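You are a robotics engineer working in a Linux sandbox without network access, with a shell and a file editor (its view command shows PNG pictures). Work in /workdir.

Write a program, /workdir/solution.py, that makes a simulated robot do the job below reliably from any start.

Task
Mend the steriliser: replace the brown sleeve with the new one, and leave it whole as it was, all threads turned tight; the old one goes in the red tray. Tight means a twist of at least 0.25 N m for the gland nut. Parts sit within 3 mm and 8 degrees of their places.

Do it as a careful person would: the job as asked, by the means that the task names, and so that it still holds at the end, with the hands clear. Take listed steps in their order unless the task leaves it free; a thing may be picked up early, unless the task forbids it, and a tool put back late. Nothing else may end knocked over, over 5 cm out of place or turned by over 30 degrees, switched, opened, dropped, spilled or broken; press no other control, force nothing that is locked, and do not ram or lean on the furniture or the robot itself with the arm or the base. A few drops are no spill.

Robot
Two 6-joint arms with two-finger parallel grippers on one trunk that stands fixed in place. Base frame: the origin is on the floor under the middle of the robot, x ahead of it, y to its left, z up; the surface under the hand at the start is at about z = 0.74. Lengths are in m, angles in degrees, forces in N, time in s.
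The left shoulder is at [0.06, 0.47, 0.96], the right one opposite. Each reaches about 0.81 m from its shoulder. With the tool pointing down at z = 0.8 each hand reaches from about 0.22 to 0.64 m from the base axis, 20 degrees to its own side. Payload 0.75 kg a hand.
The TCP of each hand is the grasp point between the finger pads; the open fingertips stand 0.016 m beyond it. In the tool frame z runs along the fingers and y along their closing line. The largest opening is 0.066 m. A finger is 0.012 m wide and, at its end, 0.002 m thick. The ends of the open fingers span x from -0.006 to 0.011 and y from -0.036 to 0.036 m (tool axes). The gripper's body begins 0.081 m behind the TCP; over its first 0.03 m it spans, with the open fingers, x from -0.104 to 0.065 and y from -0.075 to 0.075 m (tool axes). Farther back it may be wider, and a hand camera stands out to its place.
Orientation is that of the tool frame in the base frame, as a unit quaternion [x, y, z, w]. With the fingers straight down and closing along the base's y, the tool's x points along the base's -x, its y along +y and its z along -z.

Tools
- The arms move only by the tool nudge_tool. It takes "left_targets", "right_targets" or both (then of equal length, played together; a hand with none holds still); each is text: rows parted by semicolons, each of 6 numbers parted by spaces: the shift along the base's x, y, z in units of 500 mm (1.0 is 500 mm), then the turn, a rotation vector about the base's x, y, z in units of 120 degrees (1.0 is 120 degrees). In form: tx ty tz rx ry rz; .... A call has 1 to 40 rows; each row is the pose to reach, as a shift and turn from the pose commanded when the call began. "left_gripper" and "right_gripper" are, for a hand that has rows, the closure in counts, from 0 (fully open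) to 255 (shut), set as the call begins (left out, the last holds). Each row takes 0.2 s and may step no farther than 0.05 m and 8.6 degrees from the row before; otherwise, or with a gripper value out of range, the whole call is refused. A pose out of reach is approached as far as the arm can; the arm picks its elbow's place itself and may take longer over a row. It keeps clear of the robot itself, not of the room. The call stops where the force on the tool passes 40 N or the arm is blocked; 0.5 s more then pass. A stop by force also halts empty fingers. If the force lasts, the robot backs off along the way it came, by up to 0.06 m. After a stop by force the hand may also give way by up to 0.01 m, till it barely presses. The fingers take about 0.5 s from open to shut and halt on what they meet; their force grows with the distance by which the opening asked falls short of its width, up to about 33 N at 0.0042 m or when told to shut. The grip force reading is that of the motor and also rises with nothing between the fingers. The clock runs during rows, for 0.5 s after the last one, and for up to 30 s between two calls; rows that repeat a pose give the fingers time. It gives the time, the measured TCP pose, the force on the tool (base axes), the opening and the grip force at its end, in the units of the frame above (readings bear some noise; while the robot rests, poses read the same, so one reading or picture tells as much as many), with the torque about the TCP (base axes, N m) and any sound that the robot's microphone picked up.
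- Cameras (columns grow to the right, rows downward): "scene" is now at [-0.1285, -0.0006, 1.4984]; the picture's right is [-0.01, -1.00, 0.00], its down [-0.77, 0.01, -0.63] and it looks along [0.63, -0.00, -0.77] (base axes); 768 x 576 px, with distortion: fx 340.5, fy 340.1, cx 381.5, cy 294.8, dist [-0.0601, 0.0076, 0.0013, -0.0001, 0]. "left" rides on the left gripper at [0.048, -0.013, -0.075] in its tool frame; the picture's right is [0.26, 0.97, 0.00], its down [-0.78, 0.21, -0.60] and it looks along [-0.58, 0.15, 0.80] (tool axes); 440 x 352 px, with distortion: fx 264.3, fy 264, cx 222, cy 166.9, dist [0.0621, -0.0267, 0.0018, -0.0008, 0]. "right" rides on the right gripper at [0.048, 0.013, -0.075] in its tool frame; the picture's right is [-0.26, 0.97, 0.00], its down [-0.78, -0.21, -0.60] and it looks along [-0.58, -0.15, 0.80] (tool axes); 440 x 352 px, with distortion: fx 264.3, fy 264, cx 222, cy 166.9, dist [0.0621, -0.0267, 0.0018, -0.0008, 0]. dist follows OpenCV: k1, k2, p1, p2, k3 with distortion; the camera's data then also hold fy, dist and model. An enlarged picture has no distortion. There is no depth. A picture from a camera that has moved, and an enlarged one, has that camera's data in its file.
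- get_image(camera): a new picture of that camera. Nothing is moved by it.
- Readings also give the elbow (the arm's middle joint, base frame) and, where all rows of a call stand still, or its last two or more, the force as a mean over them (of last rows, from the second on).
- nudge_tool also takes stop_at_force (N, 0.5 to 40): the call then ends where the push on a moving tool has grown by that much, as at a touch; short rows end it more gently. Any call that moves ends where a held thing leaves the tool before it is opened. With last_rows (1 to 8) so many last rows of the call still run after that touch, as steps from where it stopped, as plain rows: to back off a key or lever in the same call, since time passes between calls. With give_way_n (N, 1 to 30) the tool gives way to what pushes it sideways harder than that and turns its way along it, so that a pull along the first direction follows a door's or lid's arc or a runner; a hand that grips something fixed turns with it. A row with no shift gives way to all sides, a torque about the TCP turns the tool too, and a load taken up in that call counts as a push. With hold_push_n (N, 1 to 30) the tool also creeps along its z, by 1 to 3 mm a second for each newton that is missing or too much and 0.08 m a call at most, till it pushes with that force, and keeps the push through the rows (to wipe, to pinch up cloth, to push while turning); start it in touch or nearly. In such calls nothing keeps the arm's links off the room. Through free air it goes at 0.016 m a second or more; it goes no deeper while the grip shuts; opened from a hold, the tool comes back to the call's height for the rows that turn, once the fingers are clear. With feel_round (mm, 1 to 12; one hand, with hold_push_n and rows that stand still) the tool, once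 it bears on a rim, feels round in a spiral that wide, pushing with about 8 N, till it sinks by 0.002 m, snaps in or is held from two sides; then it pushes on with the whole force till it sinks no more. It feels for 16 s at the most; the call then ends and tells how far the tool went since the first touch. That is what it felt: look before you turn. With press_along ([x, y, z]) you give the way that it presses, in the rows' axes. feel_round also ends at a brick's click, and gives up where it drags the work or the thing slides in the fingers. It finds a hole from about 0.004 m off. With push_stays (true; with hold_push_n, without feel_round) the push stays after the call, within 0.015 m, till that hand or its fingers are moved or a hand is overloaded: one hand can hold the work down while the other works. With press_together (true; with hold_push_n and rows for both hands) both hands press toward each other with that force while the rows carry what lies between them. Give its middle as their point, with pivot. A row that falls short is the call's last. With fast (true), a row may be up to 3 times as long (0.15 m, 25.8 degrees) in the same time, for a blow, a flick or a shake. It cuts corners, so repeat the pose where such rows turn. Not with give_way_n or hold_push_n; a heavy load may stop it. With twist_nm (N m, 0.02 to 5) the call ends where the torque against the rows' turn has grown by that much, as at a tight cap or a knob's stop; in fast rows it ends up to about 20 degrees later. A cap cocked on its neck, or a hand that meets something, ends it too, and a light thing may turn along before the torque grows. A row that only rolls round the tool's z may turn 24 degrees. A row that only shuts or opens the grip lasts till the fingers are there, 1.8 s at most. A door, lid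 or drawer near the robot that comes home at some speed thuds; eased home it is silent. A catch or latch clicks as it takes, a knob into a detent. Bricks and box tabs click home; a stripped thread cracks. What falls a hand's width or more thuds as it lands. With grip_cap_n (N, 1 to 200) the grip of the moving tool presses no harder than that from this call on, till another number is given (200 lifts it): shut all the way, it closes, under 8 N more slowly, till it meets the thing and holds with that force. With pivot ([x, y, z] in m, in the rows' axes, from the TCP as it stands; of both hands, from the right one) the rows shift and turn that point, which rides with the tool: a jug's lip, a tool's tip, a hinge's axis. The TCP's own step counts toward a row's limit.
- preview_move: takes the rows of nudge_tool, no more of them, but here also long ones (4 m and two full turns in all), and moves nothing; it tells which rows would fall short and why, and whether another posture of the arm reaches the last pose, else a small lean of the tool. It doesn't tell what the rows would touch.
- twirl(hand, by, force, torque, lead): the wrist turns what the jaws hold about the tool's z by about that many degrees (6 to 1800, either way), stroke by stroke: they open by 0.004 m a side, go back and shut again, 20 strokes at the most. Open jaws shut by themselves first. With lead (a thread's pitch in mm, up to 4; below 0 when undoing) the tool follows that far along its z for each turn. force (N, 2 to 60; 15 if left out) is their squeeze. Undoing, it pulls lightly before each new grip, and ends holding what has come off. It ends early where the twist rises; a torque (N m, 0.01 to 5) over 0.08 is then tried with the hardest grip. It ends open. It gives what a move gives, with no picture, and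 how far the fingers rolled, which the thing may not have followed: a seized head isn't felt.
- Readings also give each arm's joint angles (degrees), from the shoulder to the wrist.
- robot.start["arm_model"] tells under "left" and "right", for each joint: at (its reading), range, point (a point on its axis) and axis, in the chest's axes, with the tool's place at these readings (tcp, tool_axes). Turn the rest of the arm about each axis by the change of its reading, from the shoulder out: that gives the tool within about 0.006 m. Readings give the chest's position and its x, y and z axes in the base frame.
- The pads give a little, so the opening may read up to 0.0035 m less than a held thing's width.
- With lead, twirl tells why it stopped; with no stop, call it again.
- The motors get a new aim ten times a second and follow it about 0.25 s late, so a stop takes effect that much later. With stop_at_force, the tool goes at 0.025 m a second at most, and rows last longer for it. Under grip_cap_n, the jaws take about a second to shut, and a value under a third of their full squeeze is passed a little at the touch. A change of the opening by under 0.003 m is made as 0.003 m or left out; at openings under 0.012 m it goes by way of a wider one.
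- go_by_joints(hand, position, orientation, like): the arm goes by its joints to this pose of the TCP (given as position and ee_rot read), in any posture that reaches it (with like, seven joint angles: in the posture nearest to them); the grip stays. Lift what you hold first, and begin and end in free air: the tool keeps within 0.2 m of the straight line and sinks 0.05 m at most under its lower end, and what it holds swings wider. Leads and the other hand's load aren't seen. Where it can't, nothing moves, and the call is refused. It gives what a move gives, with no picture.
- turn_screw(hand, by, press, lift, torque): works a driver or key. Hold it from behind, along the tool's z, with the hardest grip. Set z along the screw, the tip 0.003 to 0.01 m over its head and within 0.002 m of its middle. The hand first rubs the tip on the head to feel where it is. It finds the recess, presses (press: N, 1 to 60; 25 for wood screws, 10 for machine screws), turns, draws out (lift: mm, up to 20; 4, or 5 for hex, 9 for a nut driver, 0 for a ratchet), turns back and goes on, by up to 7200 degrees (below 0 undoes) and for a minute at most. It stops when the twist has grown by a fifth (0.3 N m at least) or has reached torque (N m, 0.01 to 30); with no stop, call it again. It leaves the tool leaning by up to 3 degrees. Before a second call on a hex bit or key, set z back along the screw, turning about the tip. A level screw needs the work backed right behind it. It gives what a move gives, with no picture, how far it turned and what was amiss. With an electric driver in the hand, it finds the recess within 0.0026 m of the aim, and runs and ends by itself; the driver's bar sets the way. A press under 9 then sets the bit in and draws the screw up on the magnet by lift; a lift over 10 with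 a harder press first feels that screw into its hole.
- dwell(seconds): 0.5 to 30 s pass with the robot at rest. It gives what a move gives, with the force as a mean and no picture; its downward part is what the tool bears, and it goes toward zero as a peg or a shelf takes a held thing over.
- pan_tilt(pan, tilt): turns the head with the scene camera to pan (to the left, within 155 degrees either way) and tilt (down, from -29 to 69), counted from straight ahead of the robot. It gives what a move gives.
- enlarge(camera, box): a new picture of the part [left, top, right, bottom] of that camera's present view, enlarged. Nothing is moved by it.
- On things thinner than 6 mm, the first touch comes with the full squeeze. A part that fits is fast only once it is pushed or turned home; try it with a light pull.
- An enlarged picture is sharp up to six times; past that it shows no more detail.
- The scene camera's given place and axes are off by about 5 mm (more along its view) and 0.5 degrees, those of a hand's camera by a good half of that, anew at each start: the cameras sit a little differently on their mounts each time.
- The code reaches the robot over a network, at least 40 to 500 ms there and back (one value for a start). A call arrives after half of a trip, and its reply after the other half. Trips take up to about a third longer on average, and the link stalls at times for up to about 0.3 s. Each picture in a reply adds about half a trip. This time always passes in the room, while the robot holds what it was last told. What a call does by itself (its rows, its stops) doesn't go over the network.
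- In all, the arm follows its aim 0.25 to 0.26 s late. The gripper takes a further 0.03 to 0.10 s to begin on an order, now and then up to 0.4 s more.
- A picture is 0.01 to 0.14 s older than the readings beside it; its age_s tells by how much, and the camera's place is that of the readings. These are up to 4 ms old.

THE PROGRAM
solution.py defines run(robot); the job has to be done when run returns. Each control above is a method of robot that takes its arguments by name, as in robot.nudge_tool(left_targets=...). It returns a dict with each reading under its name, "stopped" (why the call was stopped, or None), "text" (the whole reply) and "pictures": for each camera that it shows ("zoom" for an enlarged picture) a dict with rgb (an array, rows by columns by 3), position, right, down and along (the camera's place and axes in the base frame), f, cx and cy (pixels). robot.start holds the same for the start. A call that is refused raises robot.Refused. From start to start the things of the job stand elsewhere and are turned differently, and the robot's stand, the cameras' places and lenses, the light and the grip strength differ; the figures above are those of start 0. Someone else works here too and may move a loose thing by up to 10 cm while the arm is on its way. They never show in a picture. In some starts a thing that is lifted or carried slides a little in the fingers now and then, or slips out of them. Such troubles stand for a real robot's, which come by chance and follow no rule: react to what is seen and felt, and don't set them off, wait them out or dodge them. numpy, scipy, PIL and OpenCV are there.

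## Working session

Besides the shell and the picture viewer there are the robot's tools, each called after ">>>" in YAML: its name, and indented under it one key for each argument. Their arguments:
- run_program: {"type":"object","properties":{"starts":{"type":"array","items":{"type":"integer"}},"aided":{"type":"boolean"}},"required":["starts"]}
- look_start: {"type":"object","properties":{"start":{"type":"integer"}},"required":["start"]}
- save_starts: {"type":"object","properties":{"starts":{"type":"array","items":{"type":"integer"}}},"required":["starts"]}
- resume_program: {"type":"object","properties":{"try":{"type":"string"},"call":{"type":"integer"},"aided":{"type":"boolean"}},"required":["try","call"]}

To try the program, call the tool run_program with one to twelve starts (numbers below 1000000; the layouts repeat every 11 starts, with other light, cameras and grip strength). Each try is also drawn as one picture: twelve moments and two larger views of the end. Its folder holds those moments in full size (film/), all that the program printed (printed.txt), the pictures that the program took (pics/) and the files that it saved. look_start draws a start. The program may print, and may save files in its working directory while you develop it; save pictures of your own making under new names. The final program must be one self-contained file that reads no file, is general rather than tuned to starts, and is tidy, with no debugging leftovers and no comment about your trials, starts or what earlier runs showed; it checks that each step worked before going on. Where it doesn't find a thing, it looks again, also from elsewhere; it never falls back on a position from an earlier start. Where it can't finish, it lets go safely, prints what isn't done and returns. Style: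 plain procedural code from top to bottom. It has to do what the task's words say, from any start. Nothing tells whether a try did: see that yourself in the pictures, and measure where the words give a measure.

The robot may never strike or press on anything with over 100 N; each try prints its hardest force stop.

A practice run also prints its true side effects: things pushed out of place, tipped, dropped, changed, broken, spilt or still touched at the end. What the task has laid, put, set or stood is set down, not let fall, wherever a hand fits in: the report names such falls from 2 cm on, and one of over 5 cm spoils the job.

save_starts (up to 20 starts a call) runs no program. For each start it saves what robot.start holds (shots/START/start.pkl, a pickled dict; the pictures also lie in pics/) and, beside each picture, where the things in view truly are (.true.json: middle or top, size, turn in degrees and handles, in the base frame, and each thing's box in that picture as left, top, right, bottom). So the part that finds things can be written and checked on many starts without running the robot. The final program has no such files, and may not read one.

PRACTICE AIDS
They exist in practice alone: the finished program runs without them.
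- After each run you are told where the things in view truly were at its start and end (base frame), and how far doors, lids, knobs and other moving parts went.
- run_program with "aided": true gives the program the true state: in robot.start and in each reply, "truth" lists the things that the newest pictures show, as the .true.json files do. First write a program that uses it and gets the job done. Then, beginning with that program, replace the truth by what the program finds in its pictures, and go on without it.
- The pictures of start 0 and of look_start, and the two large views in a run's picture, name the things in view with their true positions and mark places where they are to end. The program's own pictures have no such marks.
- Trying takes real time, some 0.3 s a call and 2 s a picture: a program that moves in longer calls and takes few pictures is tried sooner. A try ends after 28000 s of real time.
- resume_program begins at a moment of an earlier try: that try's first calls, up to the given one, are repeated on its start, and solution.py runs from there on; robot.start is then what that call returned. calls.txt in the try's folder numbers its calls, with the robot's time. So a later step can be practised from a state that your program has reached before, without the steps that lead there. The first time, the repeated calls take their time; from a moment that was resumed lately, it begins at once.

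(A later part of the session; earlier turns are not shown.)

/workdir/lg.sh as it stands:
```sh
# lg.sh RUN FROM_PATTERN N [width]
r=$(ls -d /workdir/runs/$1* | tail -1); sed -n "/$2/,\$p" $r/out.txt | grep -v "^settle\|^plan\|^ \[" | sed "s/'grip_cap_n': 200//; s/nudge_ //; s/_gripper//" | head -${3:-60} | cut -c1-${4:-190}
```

>>> run_program:
  starts: [55,56,57,58,59,60,61,62,63,64,65]
  aided: false

```text
start 55: the program ran to its end; ended at 834 s after 466 calls; force stops 0; side effects: none; picture: runs/033_start55/film.png
truly, at the start (base frame, m): new sleeve middle [0.421, 0.11, 0.823], turned -56.0 degrees; gland nut middle [0.436, -0.04, 0.9], turned -90.0 degrees; lamp cover middle [0.436, -0.04, 0.921], turned -90.0 degrees; scrap top [0.406, -0.235, 0.754], turned -90.0 degrees; lamp chamber middle [0.436, -0.04, 0.822], turned -90.0 degrees; beige work board middle [0.391, -0.04, 0.775], turned -90.0 degrees; red tray middle [0.406, -0.235, 0.765], turned -90.0 degrees; blue water sample middle [0.396, -0.395, 0.754], turned -178.0 degrees
truly, at the end (base frame, m): new sleeve middle [0.437, -0.039, 0.842], turned -120.0 degrees; gland nut middle [0.436, -0.039, 0.9], turned -82.0 degrees; lamp cover middle [0.436, -0.039, 0.921], turned -58.0 degrees; brown sleeve middle [0.409, -0.232, 0.768], turned 98.0 degrees; scrap top [0.407, -0.234, 0.754], turned -90.0 degrees; brown sample box left front ear middle [0.309, -0.482, 0.741], turned to -0.0 degrees (shut 90.0, open 0.0); blue water sample middle [0.396, -0.395, 0.754], turned -178.0 degrees; brown sample box left side middle [0.399, -0.482, 0.741], turned to 0.0 degrees (shut 90.0, open 0.0); brown sample box inner wall middle [0.262, -0.585, 0.741], turned to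 0.0 degrees (shut 90.0, open 0.0); brown sample box wall top middle [0.286, -0.585, 0.741], turned to -0.0 degrees (shut 90.0, open 0.0); brown sample box front wall middle [0.311, -0.585, 0.741], turned to -0.0 degrees (shut 90.0, open 0.0); brown sample box middle [0.399, -0.585, 0.741], turned -90.0 degrees; red tray middle [0.407, -0.234, 0.765], turned -90.0 degrees; brown sample box left back ear middle [0.487, -0.482, 0.741], turned to 0.0 degrees (shut 90.0, open 0.0)
truly, parts that move: brown sample box left front ear turns from 90 (shut) to 0 (open) degrees: -0 at the start, -0 to -0 on the way, -0 at the end; brown sample box left side turns from 90 (shut) to 0 (open) degrees: 0 at the start, 0 to 0 on the way, 0 at the end; brown sample box inner wall turns from 90 (shut) to 0 (open) degrees: 0 at the start, 0 to 0 on the way, 0 at the end; brown sample box wall top turns from 90 (shut) to 0 (open) degrees: -0 at the start, -0 to -0 on the way, -0 at the end; brown sample box front wall turns from 90 (shut) to 0 (open) degrees: -0 at the start, -0 to -0 on the way, -0 at the end; brown sample box left back ear turns from 90 (shut) to 0 (open) degrees: 0 at the start, 0 to 0 on the way, 0 at the end; brown sample box right front ear turns from 90 (shut) to 0 (open) degrees: -0 at the start, -0 to -0 on the way, -0 at the end; brown sample box back wall turns from 90 (shut) to 0 (open) degrees: -0 at the start, -0 to -0 on the way, -0 at the end
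The steriliser is mended.

start 56: the program ran to its end; ended at 846 s after 456 calls; force stops 0; side effects: none; picture: runs/033_start56/film.png
truly, at the start (base frame, m): new sleeve middle [0.548, 0.157, 0.794], turned 67.0 degrees; gland nut middle [0.386, 0.11, 0.9], turned -90.0 degrees; lamp cover middle [0.386, 0.11, 0.921], turned -90.0 degrees; scrap top [0.356, -0.085, 0.754], turned -90.0 degrees; lamp chamber middle [0.386, 0.11, 0.822], turned -90.0 degrees; red tray middle [0.356, -0.085, 0.765], turned -90.0 degrees; beige work board middle [0.341, 0.11, 0.775], turned -90.0 degrees; blue water sample middle [0.346, -0.245, 0.754], turned -178.0 degrees; steriliser leaflet middle [0.664, 0.082, 0.873], turned -82.0 degrees; brown sample box left front ear middle [0.259, -0.332, 0.741], turned to -0.0 degrees (shut 90.0, open 0.0); brown sample box left side middle [0.349, -0.332, 0.741], turned to 0.0 degrees (shut 90.0, open 0.0)
truly, at the end (base frame, m): new sleeve middle [0.383, 0.109, 0.842], turned -50.0 degrees; gland nut middle [0.384, 0.11, 0.9], turned -60.0 degrees; lamp cover middle [0.384, 0.11, 0.921], turned -19.0 degrees; brown sleeve middle [0.359, -0.088, 0.768], turned -98.0 degrees; scrap top [0.356, -0.085, 0.754], turned -90.0 degrees; brown sample box front wall middle [0.261, -0.435, 0.741], turned to -0.0 degrees (shut 90.0, open 0.0); brown sample box wall top middle [0.236, -0.435, 0.741], turned to -0.0 degrees (shut 90.0, open 0.0); brown sample box inner wall middle [0.212, -0.435, 0.741], turned to 0.0 degrees (shut 90.0, open 0.0); brown sample box middle [0.349, -0.435, 0.741], turned -90.0 degrees; brown sample box right front ear middle [0.259, -0.538, 0.741], turned to -0.0 degrees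 (shut 90.0, open 0.0); brown sample box left front ear middle [0.259, -0.332, 0.741], turned to -0.0 degrees (shut 90.0, open 0.0); brown sample box right side middle [0.349, -0.538, 0.741], turned to 0.0 degrees (shut 90.0, open 0.0); brown sample box left side middle [0.349, -0.332, 0.741], turned to 0.0 degrees (shut 90.0, open 0.0); red water sample middle [0.286, -0.635, 0.754], turned 174.0 degrees; brown sample box back wall middle [0.438, -0.435, 0.741], turned to -0.0 degrees (shut 90.0, open 0.0); blue water sample middle [0.346, -0.245, 0.754], turned -178.0 degrees
truly, parts that move: brown sample box left front ear turns from 90 (shut) to 0 (open) degrees: -0 at the start, -0 to -0 on the way, -0 at the end; brown sample box left side turns from 90 (shut) to 0 (open) degrees: 0 at the start, 0 to 0 on the way, 0 at the end; brown sample box front wall turns from 90 (shut) to 0 (open) degrees: -0 at the start, -0 to -0 on the way, -0 at the end; brown sample box wall top turns from 90 (shut) to 0 (open) degrees: -0 at the start, -0 to -0 on the way, -0 at the end; brown sample box inner wall turns from 90 (shut) to 0 (open) degrees: 0 at the start, 0 to 0 on the way, 0 at the end; brown sample box right front ear turns from 90 (shut) to 0 (open) degrees: -0 at the start, -0 to -0 on the way, -0 at the end; brown sample box right side turns from 90 (shut) to 0 (open) degrees: 0 at the start, 0 to 0 on the way, 0 at the end; brown sample box back wall turns from 90 (shut) to 0 (open) degrees: -0 at the start, -0 to -0 on the way, -0 at the end
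Trying again: the cover is not where it was
The steriliser is mended.

start 57: the program ran to its end; ended at 822 s after 457 calls; force stops 0; side effects: none; picture: runs/033_start57/film.png
truly, at the start (base frame, m): new sleeve middle [0.538, 0.267, 0.823], turned 131.0 degrees; gland nut middle [0.436, 0.16, 0.9], turned -90.0 degrees; lamp cover middle [0.436, 0.16, 0.921], turned -90.0 degrees; scrap top [0.406, -0.035, 0.754], turned -90.0 degrees; red tray middle [0.406, -0.035, 0.765], turned -90.0 degrees; lamp chamber middle [0.436, 0.16, 0.822], turned -90.0 degrees; blue water sample middle [0.396, -0.195, 0.754], turned -178.0 degrees; beige work board middle [0.391, 0.16, 0.775], turned -90.0 degrees; brown sample box left front ear middle [0.309, -0.282, 0.741], turned to -0.0 degrees (shut 90.0, open 0.0); brown sample box left side middle [0.399, -0.282, 0.741], turned to 0.0 degrees (shut 90.0, open 0.0)
truly, at the end (base frame, m): new sleeve middle [0.436, 0.158, 0.842], turned 104.0 degrees; gland nut middle [0.437, 0.158, 0.9], turned -79.0 degrees; lamp cover middle [0.437, 0.158, 0.921], turned -91.0 degrees; brown sleeve middle [0.409, -0.037, 0.768], turned -82.0 degrees; scrap top [0.406, -0.035, 0.754], turned -90.0 degrees; brown sample box inner wall middle [0.262, -0.385, 0.741], turned to 0.0 degrees (shut 90.0, open 0.0); brown sample box wall top middle [0.286, -0.385, 0.741], turned to -0.0 degrees (shut 90.0, open 0.0); brown sample box front wall middle [0.311, -0.385, 0.741], turned to -0.0 degrees (shut 90.0, open 0.0); brown sample box right front ear middle [0.309, -0.488, 0.741], turned to -0.0 degrees (shut 90.0, open 0.0); red water sample middle [0.336, -0.585, 0.754], turned 174.0 degrees; brown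 sample box middle [0.399, -0.385, 0.741], turned -90.0 degrees; brown sample box right side middle [0.399, -0.488, 0.741], turned to 0.0 degrees (shut 90.0, open 0.0); brown sample box left front ear middle [0.309, -0.282, 0.741], turned to -0.0 degrees (shut 90.0, open 0.0); brown sample box left side middle [0.399, -0.282, 0.741], turned to 0.0 degrees (shut 90.0, open 0.0); brown sample box back wall middle [0.488, -0.385, 0.741], turned to -0.0 degrees (shut 90.0, open 0.0); brown sample box right back ear middle [0.487, -0.488, 0.741], turned to 0.0 degrees (shut 90.0, open 0.0)
truly, parts that move: brown sample box left front ear turns from 90 (shut) to 0 (open) degrees: -0 at the start, -0 to -0 on the way, -0 at the end; brown sample box left side turns from 90 (shut) to 0 (open) degrees: 0 at the start, 0 to 0 on the way, 0 at the end; brown sample box left back ear turns from 90 (shut) to 0 (open) degrees: 0 at the start, 0 to 0 on the way, 0 at the end; brown sample box inner wall turns from 90 (shut) to 0 (open) degrees: 0 at the start, 0 to 0 on the way, 0 at the end; brown sample box right front ear turns from 90 (shut) to 0 (open) degrees: -0 at the start, -0 to -0 on the way, -0 at the end; brown sample box wall top turns from 90 (shut) to 0 (open) degrees: -0 at the start, -0 to -0 on the way, -0 at the end; brown sample box front wall turns from 90 (shut) to 0 (open) degrees: -0 at the start, -0 to -0 on the way, -0 at the end; brown sample box right side turns from 90 (shut) to 0 (open) degrees: 0 at the start, 0 to 0 on the way, 0 at the end
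The steriliser is mended.

start 58: the program ran to its end; ended at 834 s after 497 calls; force stops 0; side effects: none; picture: runs/033_start58/film.png
truly, at the start (base frame, m): new sleeve middle [0.406, 0.173, 0.823], turned 124.0 degrees; gland nut middle [0.436, 0.06, 0.9], turned -90.0 degrees; lamp cover middle [0.436, 0.06, 0.921], turned -90.0 degrees; scrap top [0.406, -0.135, 0.754], turned -90.0 degrees; red tray middle [0.406, -0.135, 0.765], turned -90.0 degrees; lamp chamber middle [0.436, 0.06, 0.822], turned -90.0 degrees; beige work board middle [0.391, 0.06, 0.775], turned -90.0 degrees; blue water sample middle [0.397, -0.295, 0.754], turned -178.0 degrees; brown sample box left front ear middle [0.309, -0.382, 0.741], turned to -0.0 degrees (shut 90.0, open 0.0); brown sample box left side middle [0.399, -0.382, 0.741], turned to 0.0 degrees (shut 90.0, open 0.0)
truly, at the end (base frame, m): new sleeve middle [0.435, 0.06, 0.842], turned 89.0 degrees; gland nut middle [0.435, 0.06, 0.9], turned -151.0 degrees; lamp cover middle [0.435, 0.06, 0.921], turned -105.0 degrees; brown sleeve middle [0.408, -0.14, 0.768], turned -87.0 degrees; scrap top [0.406, -0.135, 0.754], turned -90.0 degrees; brown sample box inner wall middle [0.262, -0.485, 0.741], turned to 0.0 degrees (shut 90.0, open 0.0); brown sample box wall top middle [0.286, -0.485, 0.741], turned to -0.0 degrees (shut 90.0, open 0.0); brown sample box front wall middle [0.311, -0.485, 0.741], turned to -0.0 degrees (shut 90.0, open 0.0); brown sample box left front ear middle [0.309, -0.382, 0.741], turned to -0.0 degrees (shut 90.0, open 0.0); brown sample box middle [0.399, -0.485, 0.741], turned -90.0 degrees; brown sample box left side middle [0.399, -0.382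, 0.741], turned to 0.0 degrees (shut 90.0, open 0.0); brown sample box right front ear middle [0.309, -0.588, 0.741], turned to -0.0 degrees (shut 90.0, open 0.0); blue water sample middle [0.397, -0.295, 0.754], turned -178.0 degrees; brown sample box right side middle [0.4, -0.588, 0.741], turned to 0.0 degrees (shut 90.0, open 0.0); brown sample box back wall middle [0.488, -0.485, 0.741], turned to -0.0 degrees (shut 90.0, open 0.0); brown sample box left back ear middle [0.487, -0.382, 0.741], turned to 0.0 degrees (shut 90.0, open 0.0)
truly, parts that move: brown sample box left front ear turns from 90 (shut) to 0 (open) degrees: -0 at the start, -0 to -0 on the way, -0 at the end; brown sample box left side turns from 90 (shut) to 0 (open) degrees: 0 at the start, 0 to 0 on the way, 0 at the end; brown sample box inner wall turns from 90 (shut) to 0 (open) degrees: 0 at the start, 0 to 0 on the way, 0 at the end; brown sample box wall top turns from 90 (shut) to 0 (open) degrees: -0 at the start, -0 to -0 on the way, -0 at the end; brown sample box front wall turns from 90 (shut) to 0 (open) degrees: -0 at the start, -0 to -0 on the way, -0 at the end; brown sample box right front ear turns from 90 (shut) to 0 (open) degrees: -0 at the start, -0 to -0 on the way, -0 at the end; brown sample box right side turns from 90 (shut) to 0 (open) degrees: 0 at the start, 0 to 0 on the way, 0 at the end; brown sample box back wall turns from 90 (shut) to 0 (open) degrees: -0 at the start, -0 to -0 on the way, -0 at the end
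The steriliser is mended.

start 59: the program ran to its end; ended at 808 s after 478 calls; force stops 0; side effects: none; picture: runs/033_start59/film.png
truly, at the start (base frame, m): new sleeve middle [0.412, 0.214, 0.823], turned -66.0 degrees; gland nut middle [0.436, 0.06, 0.9], turned -90.0 degrees; lamp cover middle [0.436, 0.06, 0.921], turned -90.0 degrees; scrap top [0.406, -0.135, 0.754], turned -90.0 degrees; lamp chamber middle [0.436, 0.06, 0.822], turned -90.0 degrees; red tray middle [0.406, -0.135, 0.765], turned -90.0 degrees; beige work board middle [0.391, 0.06, 0.775], turned -90.0 degrees; blue water sample middle [0.397, -0.295, 0.754], turned -178.0 degrees; steriliser leaflet middle [0.666, 0.134, 0.873], turned -92.0 degrees; brown sample box left front ear middle [0.309, -0.382, 0.741], turned to -0.0 degrees (shut 90.0, open 0.0)
truly, at the end (base frame, m): new sleeve middle [0.437, 0.058, 0.842], turned -117.0 degrees; gland nut middle [0.437, 0.058, 0.9], turned -59.0 degrees; lamp cover middle [0.437, 0.058, 0.921], turned -101.0 degrees; brown sleeve middle [0.409, -0.131, 0.768], turned -81.0 degrees; scrap top [0.406, -0.134, 0.754], turned -90.0 degrees; brown sample box inner wall middle [0.262, -0.485, 0.741], turned to 0.0 degrees (shut 90.0, open 0.0); brown sample box wall top middle [0.286, -0.485, 0.741], turned to -0.0 degrees (shut 90.0, open 0.0); brown sample box front wall middle [0.311, -0.485, 0.741], turned to -0.0 degrees (shut 90.0, open 0.0); brown sample box left front ear middle [0.309, -0.382, 0.741], turned to -0.0 degrees (shut 90.0, open 0.0); brown sample box middle [0.399, -0.485, 0.741], turned -90.0 degrees; brown sample box left side middle [0.399, -0.382, 0.741], turned to 0.0 degrees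 (shut 90.0, open 0.0); brown sample box right front ear middle [0.309, -0.588, 0.741], turned to -0.0 degrees (shut 90.0, open 0.0); blue water sample middle [0.397, -0.295, 0.754], turned -178.0 degrees; brown sample box right side middle [0.4, -0.588, 0.741], turned to 0.0 degrees (shut 90.0, open 0.0); brown sample box back wall middle [0.488, -0.485, 0.741], turned to -0.0 degrees (shut 90.0, open 0.0); brown sample box left back ear middle [0.487, -0.382, 0.741], turned to 0.0 degrees (shut 90.0, open 0.0)
truly, parts that move: brown sample box left front ear turns from 90 (shut) to 0 (open) degrees: -0 at the start, -0 to -0 on the way, -0 at the end; brown sample box left side turns from 90 (shut) to 0 (open) degrees: 0 at the start, 0 to 0 on the way, 0 at the end; brown sample box inner wall turns from 90 (shut) to 0 (open) degrees: 0 at the start, 0 to 0 on the way, 0 at the end; brown sample box wall top turns from 90 (shut) to 0 (open) degrees: -0 at the start, -0 to -0 on the way, -0 at the end; brown sample box front wall turns from 90 (shut) to 0 (open) degrees: -0 at the start, -0 to -0 on the way, -0 at the end; brown sample box right front ear turns from 90 (shut) to 0 (open) degrees: -0 at the start, -0 to -0 on the way, -0 at the end; brown sample box right side turns from 90 (shut) to 0 (open) degrees: 0 at the start, 0 to 0 on the way, 0 at the end; brown sample box back wall turns from 90 (shut) to 0 (open) degrees: -0 at the start, -0 to -0 on the way, -0 at the end
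The steriliser is mended.

start 60: the program ran to its end; ended at 912 s after 521 calls; force stops 0; side effects: none; picture: runs/033_start60/film.png
truly, at the start (base frame, m): new sleeve middle [0.385, 0.185, 0.823], turned 47.0 degrees; gland nut middle [0.386, 0.01, 0.9], turned -90.0 degrees; lamp cover middle [0.386, 0.01, 0.921], turned -90.0 degrees; scrap top [0.356, -0.185, 0.754], turned -90.0 degrees; lamp chamber middle [0.386, 0.01, 0.822], turned -90.0 degrees; beige work board middle [0.341, 0.01, 0.775], turned -90.0 degrees; red tray middle [0.356, -0.185, 0.765], turned -90.0 degrees; steriliser leaflet middle [0.641, 0.011, 0.873], turned -82.0 degrees; blue water sample middle [0.346, -0.345, 0.754], turned -178.0 degrees
truly, at the end (base frame, m): new sleeve middle [0.386, 0.011, 0.842], turned 60.0 degrees; gland nut middle [0.386, 0.012, 0.9], turned -91.0 degrees; lamp cover middle [0.386, 0.012, 0.921], turned -97.0 degrees; brown sleeve middle [0.355, -0.187, 0.768], turned -98.0 degrees; scrap top [0.356, -0.185, 0.754], turned -90.0 degrees; brown sample box left front ear middle [0.259, -0.432, 0.741], turned to -0.0 degrees (shut 90.0, open 0.0); brown sample box left side middle [0.349, -0.432, 0.741], turned to 0.0 degrees (shut 90.0, open 0.0); blue water sample middle [0.346, -0.345, 0.754], turned -178.0 degrees; brown sample box front wall middle [0.261, -0.535, 0.741], turned to -0.0 degrees (shut 90.0, open 0.0); brown sample box wall top middle [0.236, -0.535, 0.741], turned to -0.0 degrees (shut 90.0, open 0.0); brown sample box inner wall middle [0.212, -0.535, 0.741], turned to 0.0 degrees (shut 90.0, open 0.0); brown sample box middle [0.349, -0.535, 0.741], turned -90.0 degrees; brown sample box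 left back ear middle [0.437, -0.432, 0.741], turned to 0.0 degrees (shut 90.0, open 0.0); brown sample box right front ear middle [0.259, -0.638, 0.741], turned to -0.0 degrees (shut 90.0, open 0.0); brown sample box back wall middle [0.438, -0.535, 0.741], turned to -0.0 degrees (shut 90.0, open 0.0); brown sample box right side middle [0.349, -0.638, 0.741], turned to 0.0 degrees (shut 90.0, open 0.0)
truly, parts that move: brown sample box left front ear turns from 90 (shut) to 0 (open) degrees: -0 at the start, -0 to -0 on the way, -0 at the end; brown sample box left side turns from 90 (shut) to 0 (open) degrees: 0 at the start, 0 to 0 on the way, 0 at the end; brown sample box front wall turns from 90 (shut) to 0 (open) degrees: -0 at the start, -0 to -0 on the way, -0 at the end; brown sample box wall top turns from 90 (shut) to 0 (open) degrees: -0 at the start, -0 to -0 on the way, -0 at the end; brown sample box inner wall turns from 90 (shut) to 0 (open) degrees: 0 at the start, 0 to 0 on the way, 0 at the end; brown sample box left back ear turns from 90 (shut) to 0 (open) degrees: 0 at the start, 0 to 0 on the way, 0 at the end; brown sample box back wall turns from 90 (shut) to 0 (open) degrees: -0 at the start, -0 to -0 on the way, -0 at the end; brown sample box right front ear turns from 90 (shut) to 0 (open) degrees: -0 at the start, -0 to -0 on the way, -0 at the end
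Trying again: the nut is not where it was
The steriliser is mended.

start 61: the program ran to its end; ended at 793 s after 471 calls; force stops 0; side effects: none; picture: runs/033_start61/film.png
truly, at the start (base frame, m): new sleeve middle [0.528, 0.211, 0.823], turned -168.0 degrees; gland nut middle [0.486, 0.11, 0.9], turned -90.0 degrees; lamp cover middle [0.486, 0.11, 0.921], turned -90.0 degrees; scrap top [0.456, -0.085, 0.754], turned -90.0 degrees; red tray middle [0.456, -0.085, 0.765], turned -90.0 degrees; lamp chamber middle [0.486, 0.11, 0.822], turned -90.0 degrees; beige work board middle [0.441, 0.11, 0.775], turned -90.0 degrees; blue water sample middle [0.447, -0.245, 0.754], turned -178.0 degrees; brown sample box left front ear middle [0.359, -0.332, 0.741], turned to -0.0 degrees (shut 90.0, open 0.0); brown sample box left side middle [0.449, -0.332, 0.741], turned to 0.0 degrees (shut 90.0, open 0.0)
truly, at the end (base frame, m): new sleeve middle [0.486, 0.11, 0.842], turned -178.0 degrees; gland nut middle [0.486, 0.11, 0.9], turned -73.0 degrees; lamp cover middle [0.486, 0.11, 0.921], turned -100.0 degrees; brown sleeve middle [0.457, -0.086, 0.768], turned -83.0 degrees; scrap top [0.456, -0.085, 0.754], turned -90.0 degrees; brown sample box inner wall middle [0.312, -0.435, 0.741], turned to 0.0 degrees (shut 90.0, open 0.0); brown sample box wall top middle [0.336, -0.435, 0.741], turned to -0.0 degrees (shut 90.0, open 0.0); brown sample box front wall middle [0.361, -0.435, 0.741], turned to -0.0 degrees (shut 90.0, open 0.0); brown sample box right front ear middle [0.359, -0.538, 0.741], turned to -0.0 degrees (shut 90.0, open 0.0); brown sample box left front ear middle [0.359, -0.332, 0.741], turned to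 -0.0 degrees (shut 90.0, open 0.0); brown sample box middle [0.449, -0.435, 0.741], turned -90.0 degrees; brown sample box right side middle [0.45, -0.538, 0.741], turned to 0.0 degrees (shut 90.0, open 0.0); brown sample box left side middle [0.449, -0.332, 0.741], turned to 0.0 degrees (shut 90.0, open 0.0); red water sample middle [0.387, -0.635, 0.754], turned 174.0 degrees; blue water sample middle [0.447, -0.245, 0.754], turned -178.0 degrees; brown sample box back wall middle [0.538, -0.435, 0.741], turned to -0.0 degrees (shut 90.0, open 0.0)
truly, parts that move: brown sample box left front ear turns from 90 (shut) to 0 (open) degrees: -0 at the start, -0 to -0 on the way, -0 at the end; brown sample box left side turns from 90 (shut) to 0 (open) degrees: 0 at the start, 0 to 0 on the way, 0 at the end; brown sample box inner wall turns from 90 (shut) to 0 (open) degrees: 0 at the start, 0 to 0 on the way, 0 at the end; brown sample box wall top turns from 90 (shut) to 0 (open) degrees: -0 at the start, -0 to -0 on the way, -0 at the end; brown sample box front wall turns from 90 (shut) to 0 (open) degrees: -0 at the start, -0 to -0 on the way, -0 at the end; brown sample box right front ear turns from 90 (shut) to 0 (open) degrees: -0 at the start, -0 to -0 on the way, -0 at the end; brown sample box right side turns from 90 (shut) to 0 (open) degrees: 0 at the start, 0 to 0 on the way, 0 at the end; brown sample box back wall turns from 90 (shut) to 0 (open) degrees: -0 at the start, -0 to -0 on the way, -0 at the end
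The steriliser is mended.

start 62: the program ran to its end; ended at 800 s after 479 calls; force stops 0; side effects: none; picture: runs/033_start62/film.png
truly, at the start (base frame, m): new sleeve middle [0.536, 0.099, 0.823], turned -94.0 degrees; gland nut middle [0.436, 0.11, 0.9], turned -90.0 degrees; lamp cover middle [0.436, 0.11, 0.921], turned -90.0 degrees; scrap top [0.406, -0.085, 0.754], turned -90.0 degrees; lamp chamber middle [0.436, 0.11, 0.822], turned -90.0 degrees; red tray middle [0.406, -0.085, 0.765], turned -90.0 degrees; beige work board middle [0.391, 0.11, 0.775], turned -90.0 degrees; blue water sample middle [0.396, -0.245, 0.754], turned -178.0 degrees; brown sample box left front ear middle [0.309, -0.332, 0.741], turned to -0.0 degrees (shut 90.0, open 0.0); steriliser leaflet middle [0.684, 0.183, 0.873], turned -89.0 degrees; brown sample box left side middle [0.399, -0.332, 0.741], turned to 0.0 degrees (shut 90.0, open 0.0)
truly, at the end (base frame, m): new sleeve middle [0.435, 0.109, 0.842], turned -103.0 degrees; gland nut middle [0.435, 0.109, 0.9], turned -71.0 degrees; lamp cover middle [0.435, 0.109, 0.921], turned -138.0 degrees; brown sleeve middle [0.407, -0.077, 0.768], turned 82.0 degrees; scrap top [0.406, -0.085, 0.754], turned -90.0 degrees; brown sample box inner wall middle [0.262, -0.435, 0.741], turned to 0.0 degrees (shut 90.0, open 0.0); brown sample box wall top middle [0.286, -0.435, 0.741], turned to -0.0 degrees (shut 90.0, open 0.0); brown sample box front wall middle [0.311, -0.435, 0.741], turned to -0.0 degrees (shut 90.0, open 0.0); brown sample box right front ear middle [0.309, -0.538, 0.741], turned to -0.0 degrees (shut 90.0, open 0.0); brown sample box left front ear middle [0.309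, -0.332, 0.741], turned to -0.0 degrees (shut 90.0, open 0.0); brown sample box middle [0.399, -0.435, 0.741], turned -90.0 degrees; brown sample box right side middle [0.399, -0.538, 0.741], turned to 0.0 degrees (shut 90.0, open 0.0); brown sample box left side middle [0.399, -0.332, 0.741], turned to 0.0 degrees (shut 90.0, open 0.0); red water sample middle [0.336, -0.635, 0.754], turned 174.0 degrees; blue water sample middle [0.396, -0.245, 0.754], turned -178.0 degrees; brown sample box back wall middle [0.488, -0.435, 0.741], turned to -0.0 degrees (shut 90.0, open 0.0)
truly, parts that move: brown sample box left front ear turns from 90 (shut) to 0 (open) degrees: -0 at the start, -0 to -0 on the way, -0 at the end; brown sample box left side turns from 90 (shut) to 0 (open) degrees: 0 at the start, 0 to 0 on the way, 0 at the end; brown sample box inner wall turns from 90 (shut) to 0 (open) degrees: 0 at the start, 0 to 0 on the way, 0 at the end; brown sample box wall top turns from 90 (shut) to 0 (open) degrees: -0 at the start, -0 to -0 on the way, -0 at the end; brown sample box front wall turns from 90 (shut) to 0 (open) degrees: -0 at the start, -0 to -0 on the way, -0 at the end; brown sample box right front ear turns from 90 (shut) to 0 (open) degrees: -0 at the start, -0 to -0 on the way, -0 at the end; brown sample box right side turns from 90 (shut) to 0 (open) degrees: 0 at the start, 0 to 0 on the way, 0 at the end; brown sample box back wall turns from 90 (shut) to 0 (open) degrees: -0 at the start, -0 to -0 on the way, -0 at the end
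The steriliser is mended.

start 63: the program ran to its end; ended at 950 s after 519 calls; force stops 0; side effects: none; picture: runs/033_start63/film.png
truly, at the start (base frame, m): new sleeve middle [0.453, 0.202, 0.823], turned -141.0 degrees; gland nut middle [0.436, -0.04, 0.9], turned -90.0 degrees; lamp cover middle [0.436, -0.04, 0.921], turned -90.0 degrees; scrap top [0.406, -0.235, 0.754], turned -90.0 degrees; lamp chamber middle [0.436, -0.04, 0.822], turned -90.0 degrees; beige work board middle [0.391, -0.04, 0.775], turned -90.0 degrees; red tray middle [0.406, -0.235, 0.765], turned -90.0 degrees
truly, at the end (base frame, m): new sleeve middle [0.434, -0.041, 0.842], turned -151.0 degrees; gland nut middle [0.435, -0.041, 0.9], turned -92.0 degrees; lamp cover middle [0.435, -0.041, 0.921], turned -82.0 degrees; brown sleeve middle [0.405, -0.239, 0.768], turned -97.0 degrees; scrap top [0.406, -0.235, 0.754], turned -90.0 degrees; brown sample box left front ear middle [0.309, -0.482, 0.741], turned to -0.0 degrees (shut 90.0, open 0.0); blue water sample middle [0.396, -0.395, 0.754], turned -178.0 degrees; brown sample box left side middle [0.399, -0.482, 0.741], turned to 0.0 degrees (shut 90.0, open 0.0); brown sample box inner wall middle [0.262, -0.585, 0.741], turned to 0.0 degrees (shut 90.0, open 0.0); brown sample box wall top middle [0.286, -0.585, 0.741], turned to -0.0 degrees (shut 90.0, open 0.0); brown sample box front wall middle [0.311, -0.585, 0.741], turned to -0.0 degrees (shut 90.0, open 0.0); brown sample box middle [0.399, -0.585, 0.741], turned -90.0 degrees; brown sample box left back ear middle [0.487, -0.482, 0.741], turned to 0.0 degrees (shut 90.0, open 0.0); red tray middle [0.406, -0.235, 0.765],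 turned -90.0 degrees; brown sample box right front ear middle [0.309, -0.688, 0.741], turned to -0.0 degrees (shut 90.0, open 0.0)
truly, parts that move: brown sample box left front ear turns from 90 (shut) to 0 (open) degrees: -0 at the start, -0 to -0 on the way, -0 at the end; brown sample box left side turns from 90 (shut) to 0 (open) degrees: 0 at the start, 0 to 0 on the way, 0 at the end; brown sample box inner wall turns from 90 (shut) to 0 (open) degrees: 0 at the start, 0 to 0 on the way, 0 at the end; brown sample box wall top turns from 90 (shut) to 0 (open) degrees: -0 at the start, -0 to -0 on the way, -0 at the end; brown sample box front wall turns from 90 (shut) to 0 (open) degrees: -0 at the start, -0 to -0 on the way, -0 at the end; brown sample box left back ear turns from 90 (shut) to 0 (open) degrees: 0 at the start, 0 to 0 on the way, 0 at the end; brown sample box right front ear turns from 90 (shut) to 0 (open) degrees: -0 at the start, -0 to -0 on the way, -0 at the end; brown sample box back wall turns from 90 (shut) to 0 (open) degrees: -0 at the start, -0 to -0 on the way, -0 at the end
The steriliser is mended.

start 64: the program ran to its end; ended at 881 s after 475 calls; force stops 0; side effects: none; picture: runs/033_start64/film.png
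truly, at the start (base frame, m): new sleeve middle [0.3, -0.035, 0.823], turned -90.0 degrees; gland nut middle [0.386, 0.01, 0.9], turned -90.0 degrees; lamp cover middle [0.386, 0.01, 0.921], turned -90.0 degrees; scrap top [0.356, -0.185, 0.754], turned -90.0 degrees; red tray middle [0.356, -0.185, 0.765], turned -90.0 degrees; lamp chamber middle [0.386, 0.01, 0.822], turned -90.0 degrees; beige work board middle [0.341, 0.01, 0.775], turned -90.0 degrees; blue water sample middle [0.346, -0.345, 0.754], turned -178.0 degrees; brown sample box left side middle [0.349, -0.432, 0.741], turned to 0.0 degrees (shut 90.0, open 0.0); brown sample box left front ear middle [0.259, -0.432, 0.741], turned to -0.0 degrees (shut 90.0, open 0.0); brown sample box left back ear middle [0.437, -0.432, 0.741], turned to 0.0 degrees (shut 90.0, open 0.0); steriliser leaflet middle [0.641, 0.082, 0.873], turned -100.0 degrees
truly, at the end (base frame, m): new sleeve middle [0.388, 0.013, 0.842], turned -92.0 degrees; gland nut middle [0.387, 0.013, 0.9], turned -97.0 degrees; lamp cover middle [0.387, 0.013, 0.921], turned 47.0 degrees; brown sleeve middle [0.357, -0.189, 0.768], turned -83.0 degrees; scrap top [0.356, -0.185, 0.754], turned -90.0 degrees; brown sample box left front ear middle [0.259, -0.432, 0.741], turned to -0.0 degrees (shut 90.0, open 0.0); brown sample box front wall middle [0.261, -0.535, 0.741], turned to -0.0 degrees (shut 90.0, open 0.0); brown sample box wall top middle [0.236, -0.535, 0.741], turned to -0.0 degrees (shut 90.0, open 0.0); brown sample box left side middle [0.349, -0.432, 0.741], turned to 0.0 degrees (shut 90.0, open 0.0); brown sample box inner wall middle [0.212, -0.535, 0.741], turned to 0.0 degrees (shut 90.0, open 0.0); blue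 water sample middle [0.346, -0.345, 0.754], turned -178.0 degrees; brown sample box middle [0.349, -0.535, 0.741], turned -90.0 degrees; brown sample box left back ear middle [0.437, -0.432, 0.741], turned to 0.0 degrees (shut 90.0, open 0.0); brown sample box right front ear middle [0.259, -0.638, 0.741], turned to -0.0 degrees (shut 90.0, open 0.0); brown sample box back wall middle [0.438, -0.535, 0.741], turned to -0.0 degrees (shut 90.0, open 0.0); brown sample box right side middle [0.349, -0.638, 0.741], turned to 0.0 degrees (shut 90.0, open 0.0)
truly, parts that move: brown sample box left side turns from 90 (shut) to 0 (open) degrees: 0 at the start, 0 to 0 on the way, 0 at the end; brown sample box left front ear turns from 90 (shut) to 0 (open) degrees: -0 at the start, -0 to -0 on the way, -0 at the end; brown sample box left back ear turns from 90 (shut) to 0 (open) degrees: 0 at the start, 0 to 0 on the way, 0 at the end; brown sample box front wall turns from 90 (shut) to 0 (open) degrees: -0 at the start, -0 to -0 on the way, -0 at the end; brown sample box wall top turns from 90 (shut) to 0 (open) degrees: -0 at the start, -0 to -0 on the way, -0 at the end; brown sample box inner wall turns from 90 (shut) to 0 (open) degrees: 0 at the start, 0 to 0 on the way, 0 at the end; brown sample box back wall turns from 90 (shut) to 0 (open) degrees: -0 at the start, -0 to -0 on the way, -0 at the end; brown sample box right front ear turns from 90 (shut) to 0 (open) degrees: -0 at the start, -0 to -0 on the way, -0 at the end
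The steriliser is mended.

start 65: the program ran to its end; ended at 576 s after 347 calls; force stops 0; side effects: none; picture: runs/033_start65/film.png
truly, at the start (base frame, m): new sleeve middle [0.339, 0.062, 0.823], turned 97.0 degrees; gland nut middle [0.436, 0.06, 0.9], turned -90.0 degrees; lamp cover middle [0.436, 0.06, 0.921], turned -90.0 degrees; scrap top [0.406, -0.135, 0.754], turned -90.0 degrees; lamp chamber middle [0.436, 0.06, 0.822], turned -90.0 degrees; beige work board middle [0.391, 0.06, 0.775], turned -90.0 degrees; red tray middle [0.406, -0.135, 0.765], turned -90.0 degrees; blue water sample middle [0.397, -0.295, 0.754], turned -178.0 degrees; brown sample box left front ear middle [0.309, -0.382, 0.741], turned to -0.0 degrees (shut 90.0, open 0.0); brown sample box left side middle [0.399, -0.382, 0.741], turned to 0.0 degrees (shut 90.0, open 0.0)
truly, at the end (base frame, m): new sleeve middle [0.339, 0.062, 0.823], turned 97.0 degrees; lamp tube middle [0.362, 0.235, 0.824], turned -50.0 degrees; gland nut middle [0.275, -0.03, 0.763], turned -59.0 degrees; lamp cover middle [0.305, 0.149, 0.766], turned -70.0 degrees; brown sleeve middle [0.259, 0.165, 0.764], turned 175.0 degrees; scrap top [0.406, -0.135, 0.754], turned -90.0 degrees; brown sample box inner wall middle [0.262, -0.485, 0.741], turned to 0.0 degrees (shut 90.0, open 0.0); brown sample box wall top middle [0.286, -0.485, 0.741], turned to -0.0 degrees (shut 90.0, open 0.0); brown sample box front wall middle [0.311, -0.485, 0.741], turned to -0.0 degrees (shut 90.0, open 0.0); brown sample box left front ear middle [0.309, -0.382, 0.741], turned to -0.0 degrees (shut 90.0, open 0.0); brown sample box right front ear middle [0.309, -0.588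, 0.741], turned to -0.0 degrees (shut 90.0, open 0.0); brown sample box middle [0.399, -0.485, 0.741], turned -90.0 degrees; brown sample box left side middle [0.399, -0.382, 0.741], turned to 0.0 degrees (shut 90.0, open 0.0); blue water sample middle [0.397, -0.295, 0.754], turned -178.0 degrees; brown sample box right side middle [0.4, -0.588, 0.741], turned to 0.0 degrees (shut 90.0, open 0.0); red water sample middle [0.337, -0.685, 0.754], turned 174.0 degrees
truly, parts that move: brown sample box left front ear turns from 90 (shut) to 0 (open) degrees: -0 at the start, -0 to -0 on the way, -0 at the end; brown sample box left side turns from 90 (shut) to 0 (open) degrees: 0 at the start, 0 to 0 on the way, 0 at the end; brown sample box inner wall turns from 90 (shut) to 0 (open) degrees: 0 at the start, 0 to 0 on the way, 0 at the end; brown sample box wall top turns from 90 (shut) to 0 (open) degrees: -0 at the start, -0 to -0 on the way, -0 at the end; brown sample box front wall turns from 90 (shut) to 0 (open) degrees: -0 at the start, -0 to -0 on the way, -0 at the end; brown sample box right front ear turns from 90 (shut) to 0 (open) degrees: -0 at the start, -0 to -0 on the way, -0 at the end; brown sample box right side turns from 90 (shut) to 0 (open) degrees: 0 at the start, 0 to 0 on the way, 0 at the end; brown sample box back wall turns from 90 (shut) to 0 (open) degrees: -0 at the start, -0 to -0 on the way, -0 at the end
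Trying again: the right hand met something
Trying again: the right hand met something
Trying again: the right hand met something
Trying again: the right hand met something
Trying again: the right hand met something
Trying again: the right hand met something
Trying again: the right hand met something
Trying again: the right hand met something
Trying again: the right hand met something
Trying again: the right hand met something
Stopped: the old sleeve did not get to its place
Not done: lay the brown sleeve in the red tray; fit the new sleeve; tighten the gland nut; put the lamp back; press the cover on; see that the brown sleeve still lies in the tray
```

```bash
cd /workdir && cp -r src bak/src_033 && grep "^plan old\|^plan nut" runs/033_start65/out.txt | head -8 | cut -c1-140; sh lg.sh 033_start65 "===== old sleeve tray" 90 230 | grep -v "^match \(chamber\|tray\|lamp\|cover\|nut\|new\)\|^confirm \(lamp\|cover\|nut\|new\)" | head -62
```

```text
plan nut aside left 0 0 2.8967 0.7751 [45.66 48.17 36.59  2.83 98.52 -5.21]
plan old sleeve tray right 50 180 11.9842 2.1215 [ 46.99  35.27  53.14  33.16  54.99 125.93]
plan old sleeve tray right 60 0 8.4328 2.2811 [ 45.43  31.71  64.96  49.78  45.25 -69.98]
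===== old sleeve tray
match old sleeve [(210, 105, 0.82)] 0.82 moved [-0.12  0.03 -0.65 -0.04  0.12 -0.  ] 
  #215 t410 r {'right': 61, } p [-186.6 -508.3  351.2] F [0.3, -1.0, 0.2] Tz 0.01 o 0.05 0.2
travel right 1 0.0225 21
  #216 t415 r  p [ -0.8 -65.8 182.6] F [-3.9, -3.1, 0.9] Tz -0.01 o 0.05 0.0
  #218 t418 r  p [ -1.6 -32.7 174.9] F [1.7, 0.8, 0.8] Tz 0.11 o 0.05 0.0
  #220 t421 r  p [ -2.3 -11.5 167.2] F [-3.1, -3.9, -0.7] Tz 0.09 o 0.05 0.1
  #221 t423 r  p [ -1.9 -12.6 163.8] F [-0.3, 0.7, -0.2] Tz 0.05 o 0.05 0.1
  #222 t424 r  p [ -0.9 -12.  165.4] F [-2.8, -1.8, 0.2] Tz -0.11 o 0.05 0.0
  #223 t427 r {'right': 255, } p [ -1.3 -11.3 167.7] F [-1.6, -1.0, 0.1] Tz -0.04 o 0.0216 32.6
  #224 t432 r  p [ -0.7  -9.9 299.9] F [-1.7, -2.3, -2.8] Tz -0.08 o 0.0216 32.8
match old sleeve [(225, 195, 0.73), (226, 75, 0.79)] 0.75 moved [ 0.54 -0.71  1.07  0.2   0.1  -0.  ] 
travel right 9 0.0039 23
  #227 t442 r  p [-104.9 -195.2   55.3] F [1.0, 1.9, -1.0] Tz -0.08 o 0.0216 32.7
match old sleeve [(229, 33, 0.79), (230, 75, 0.64)] 0.69 moved [ 0.59  2.65 -0.39  0.06 -0.35  1.57] 
  #231 t446 r  p [-103.5 -193.1   44.5] F [-1.1, -3.2, 1.7] Tz -0.09 o 0.0216 33.2 right hand out of reach, approached as far as the arm can: row 3 (row 3: the arm would meet the robot's body; short by 0.004 m and 0.0 degrees)
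  #232 t447 go_by_ r  p [-104.1 -193.1   44. ] F [-0.3, 1.1, -0.8] Tz -0.09 o 0.0216 32.5
TROUBLE the right hand met something
CHECKPOINT t232 232
  #233 t448 go_by_ l  p [-185.5  374.9  352.9] F [0.8, 0.4, 0.2] Tz 0.0 o 0.0644 0.0
  #234 t449 go_by_ r  p [-103.5 -192.8   44.4] F [0.8, 0.6, -0.4] Tz -0.1 o 0.0216 33.5
match old sleeve [(237, 35, 0.86), (238, 74, 0.66)] 0.72 moved [0.1  0.84 0.36 0.02 0.24 0.45] 
match old sleeve [(240, 35, 0.89), (241, 74, 0.77)] 0.8 moved [ 0.08  0.23 -0.09  0.01  0.1   0.14] 
  #242 t455 r  p [-104.  -190.8   43.6] F [-1.3, -3.7, 0.4] Tz 0.06 o 0.0216 33.1 right hand out of reach, approached as far as the arm can: row 3 (row 3: the arm would meet the robot's body; short by 0.005 m and 1.0 degrees)
  #243 t456 go_by_ r  p [-104.  -190.3   43.9] F [0.6, 1.6, -0.7] Tz -0.11 o 0.0216 32.9
TROUBLE the right hand met something
CHECKPOINT t243 243
  #244 t457 go_by_ l  p [-185.8  374.9  353. ] F [0.1, 0.7, 0.0] Tz -0.03 o 0.0644 0.0
  #245 t458 go_by_ r  p [-103.8 -190.3   44.1] F [0.7, 1.7, -1.3] Tz -0.1 o 0.0216 33.1
match old sleeve [(248, 35, 0.89), (249, 78, 0.64)] 0.72 moved [ 0.13 -0.49 -0.66  0.01  0.08  0.04] 
match old sleeve [(251, 35, 0.86), (252, 78, 0.65)] 0.71 moved [-0.    0.01 -0.07 -0.    0.   -0.02] 
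  #253 t465 r  p [-103.6 -190.    44.4] F [-1.6, -2.8, 1.7] Tz -0.04 o 0.0216 32.3 right hand out of reach, approached as far as the arm can: row 3 (row 3: the arm would meet the robot's body; short by 0.004 m and 1.0 degrees)
  #254 t466 go_by_ r  p [-104.5 -190.    43.6] F [0.2, -0.2, -0.9] Tz -0.04 o 0.0216 32.9
TROUBLE the right hand met something
CHECKPOINT t254 254
  #255 t467 go_by_ l  p [-186.   375.   353.1] F [1.1, 0.1, 0.2] Tz -0.01 o 0.0644 0.1
  #256 t468 go_by_ r  p [-104.4 -190.    43.7] F [-0.3, 1.0, -1.0] Tz -0.06 o 0.0216 32.7
match old sleeve [(259, 31, 0.87), (260, 75, 0.72)] 0.76 moved [-0.1  -0.14 -0.08 -0.01  0.19 -0.22] 
match old sleeve [(262, 31, 0.81), (263, 74, 0.69)] 0.73 moved [ 0.1   0.    0.05 -0.    0.02 -0.04] 
  #264 t475 r  p [-104.8 -189.5   43.7] F [0.6, 1.7, 1.1] Tz -0.02 o 0.0216 33.0 right hand out of reach, approached as far as the arm can: row 2 (row 2: the arm would meet the robot's body; short by 0.005 m and 1.0 degrees)
  #265 t476 go_by_ r  p [-104.9 -189.4   43.6] F [-0.2, -0.2, 0.1] Tz -0.08 o 0.0216 33.1
TROUBLE the right hand met something
CHECKPOINT t265 265
  #266 t477 go_by_ l  p [-186.2  374.8  353.1] F [0.0, 0.1, 0.2] Tz 0.0 o 0.0644 0.0
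  #267 t478 go_by_ r  p [-104.7 -189.3   43.8] F [0.8, 1.5, 0.1] Tz -0.1 o 0.0216 33.4
match old sleeve [(270, 28, 0.82), (271, 74, 0.71)] 0.74 moved [-0.21  0.3  -0.29  0.01  0.06  0.09] 
match old sleeve [(273, 28, 0.82), (274, 74, 0.69)] 0.73 moved [ 0.04  0.1  -0.   -0.    0.01 -0.01] 
  #275 t484 r  p [-105.6 -188.8   43.3] F [0.6, 0.6, -0.1] Tz -0.05 o 0.0216 33.0 right hand out of reach, approached as far as the arm can: row 2 (row 2: the arm would meet the robot's body; short by 0.008 m and 1.0 degrees)
  #276 t485 go_by_ r  p [-105.8 -188.9   43.2] F [-0.8, 0.1, -1.9] Tz -0.04 o 0.0216 33.1
TROUBLE the right hand met something
CHECKPOINT t276 276
  #277 t486 go_by_ l  p [-186.3  374.6  353.3] F [0.6, 0.5, 0.1] Tz 0.0 o 0.0644 0.1
  #278 t487 go_by_ r  p [-105.8 -188.6   43.3] F [0.7, -0.5, -1.3] Tz 0.02 o 0.0216 33.3
match old sleeve [(281, 26, 0.65), (282, 75, 0.72)] 0.7 moved [-0.06 -0.59 -0.2  -0.    0.06 -0.08] 
travel right 1 0.004 2
  #283 t492 r  p [-105.3 -189.5   56.2] F [0.0, -1.5, -1.4] Tz 0.08 o 0.0216 33.1
match old sleeve [(285, 34, 0.91), (286, 72, 0.71)] 0.77 moved [ 0.31  0.52 -0.06 -0.    0.11 -0.06] 
  #287 t495 r  p [-104.  -192.    49.3] F [0.5, 0.9, 0.9] Tz -0.1 o 0.0216 33.3 right hand out of reach, approached as far as the arm can: row 3 (row 3: the arm would meet the robot's body; short by 0.009 m and 0.0 degrees)
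  #288 t496 go_by_ r  p [-103.5 -192.5   48.9] F [0.4, 0.2, -0.9] Tz -0.09 o 0.0216 33.3
TROUBLE the right hand met something
CHECKPOINT t288 288
  #289 t497 go_by_ l  p [-186.4  374.6  353.4] F [1.3, 0.3, -0.1] Tz -0.04 o 0.0644 0.2
```

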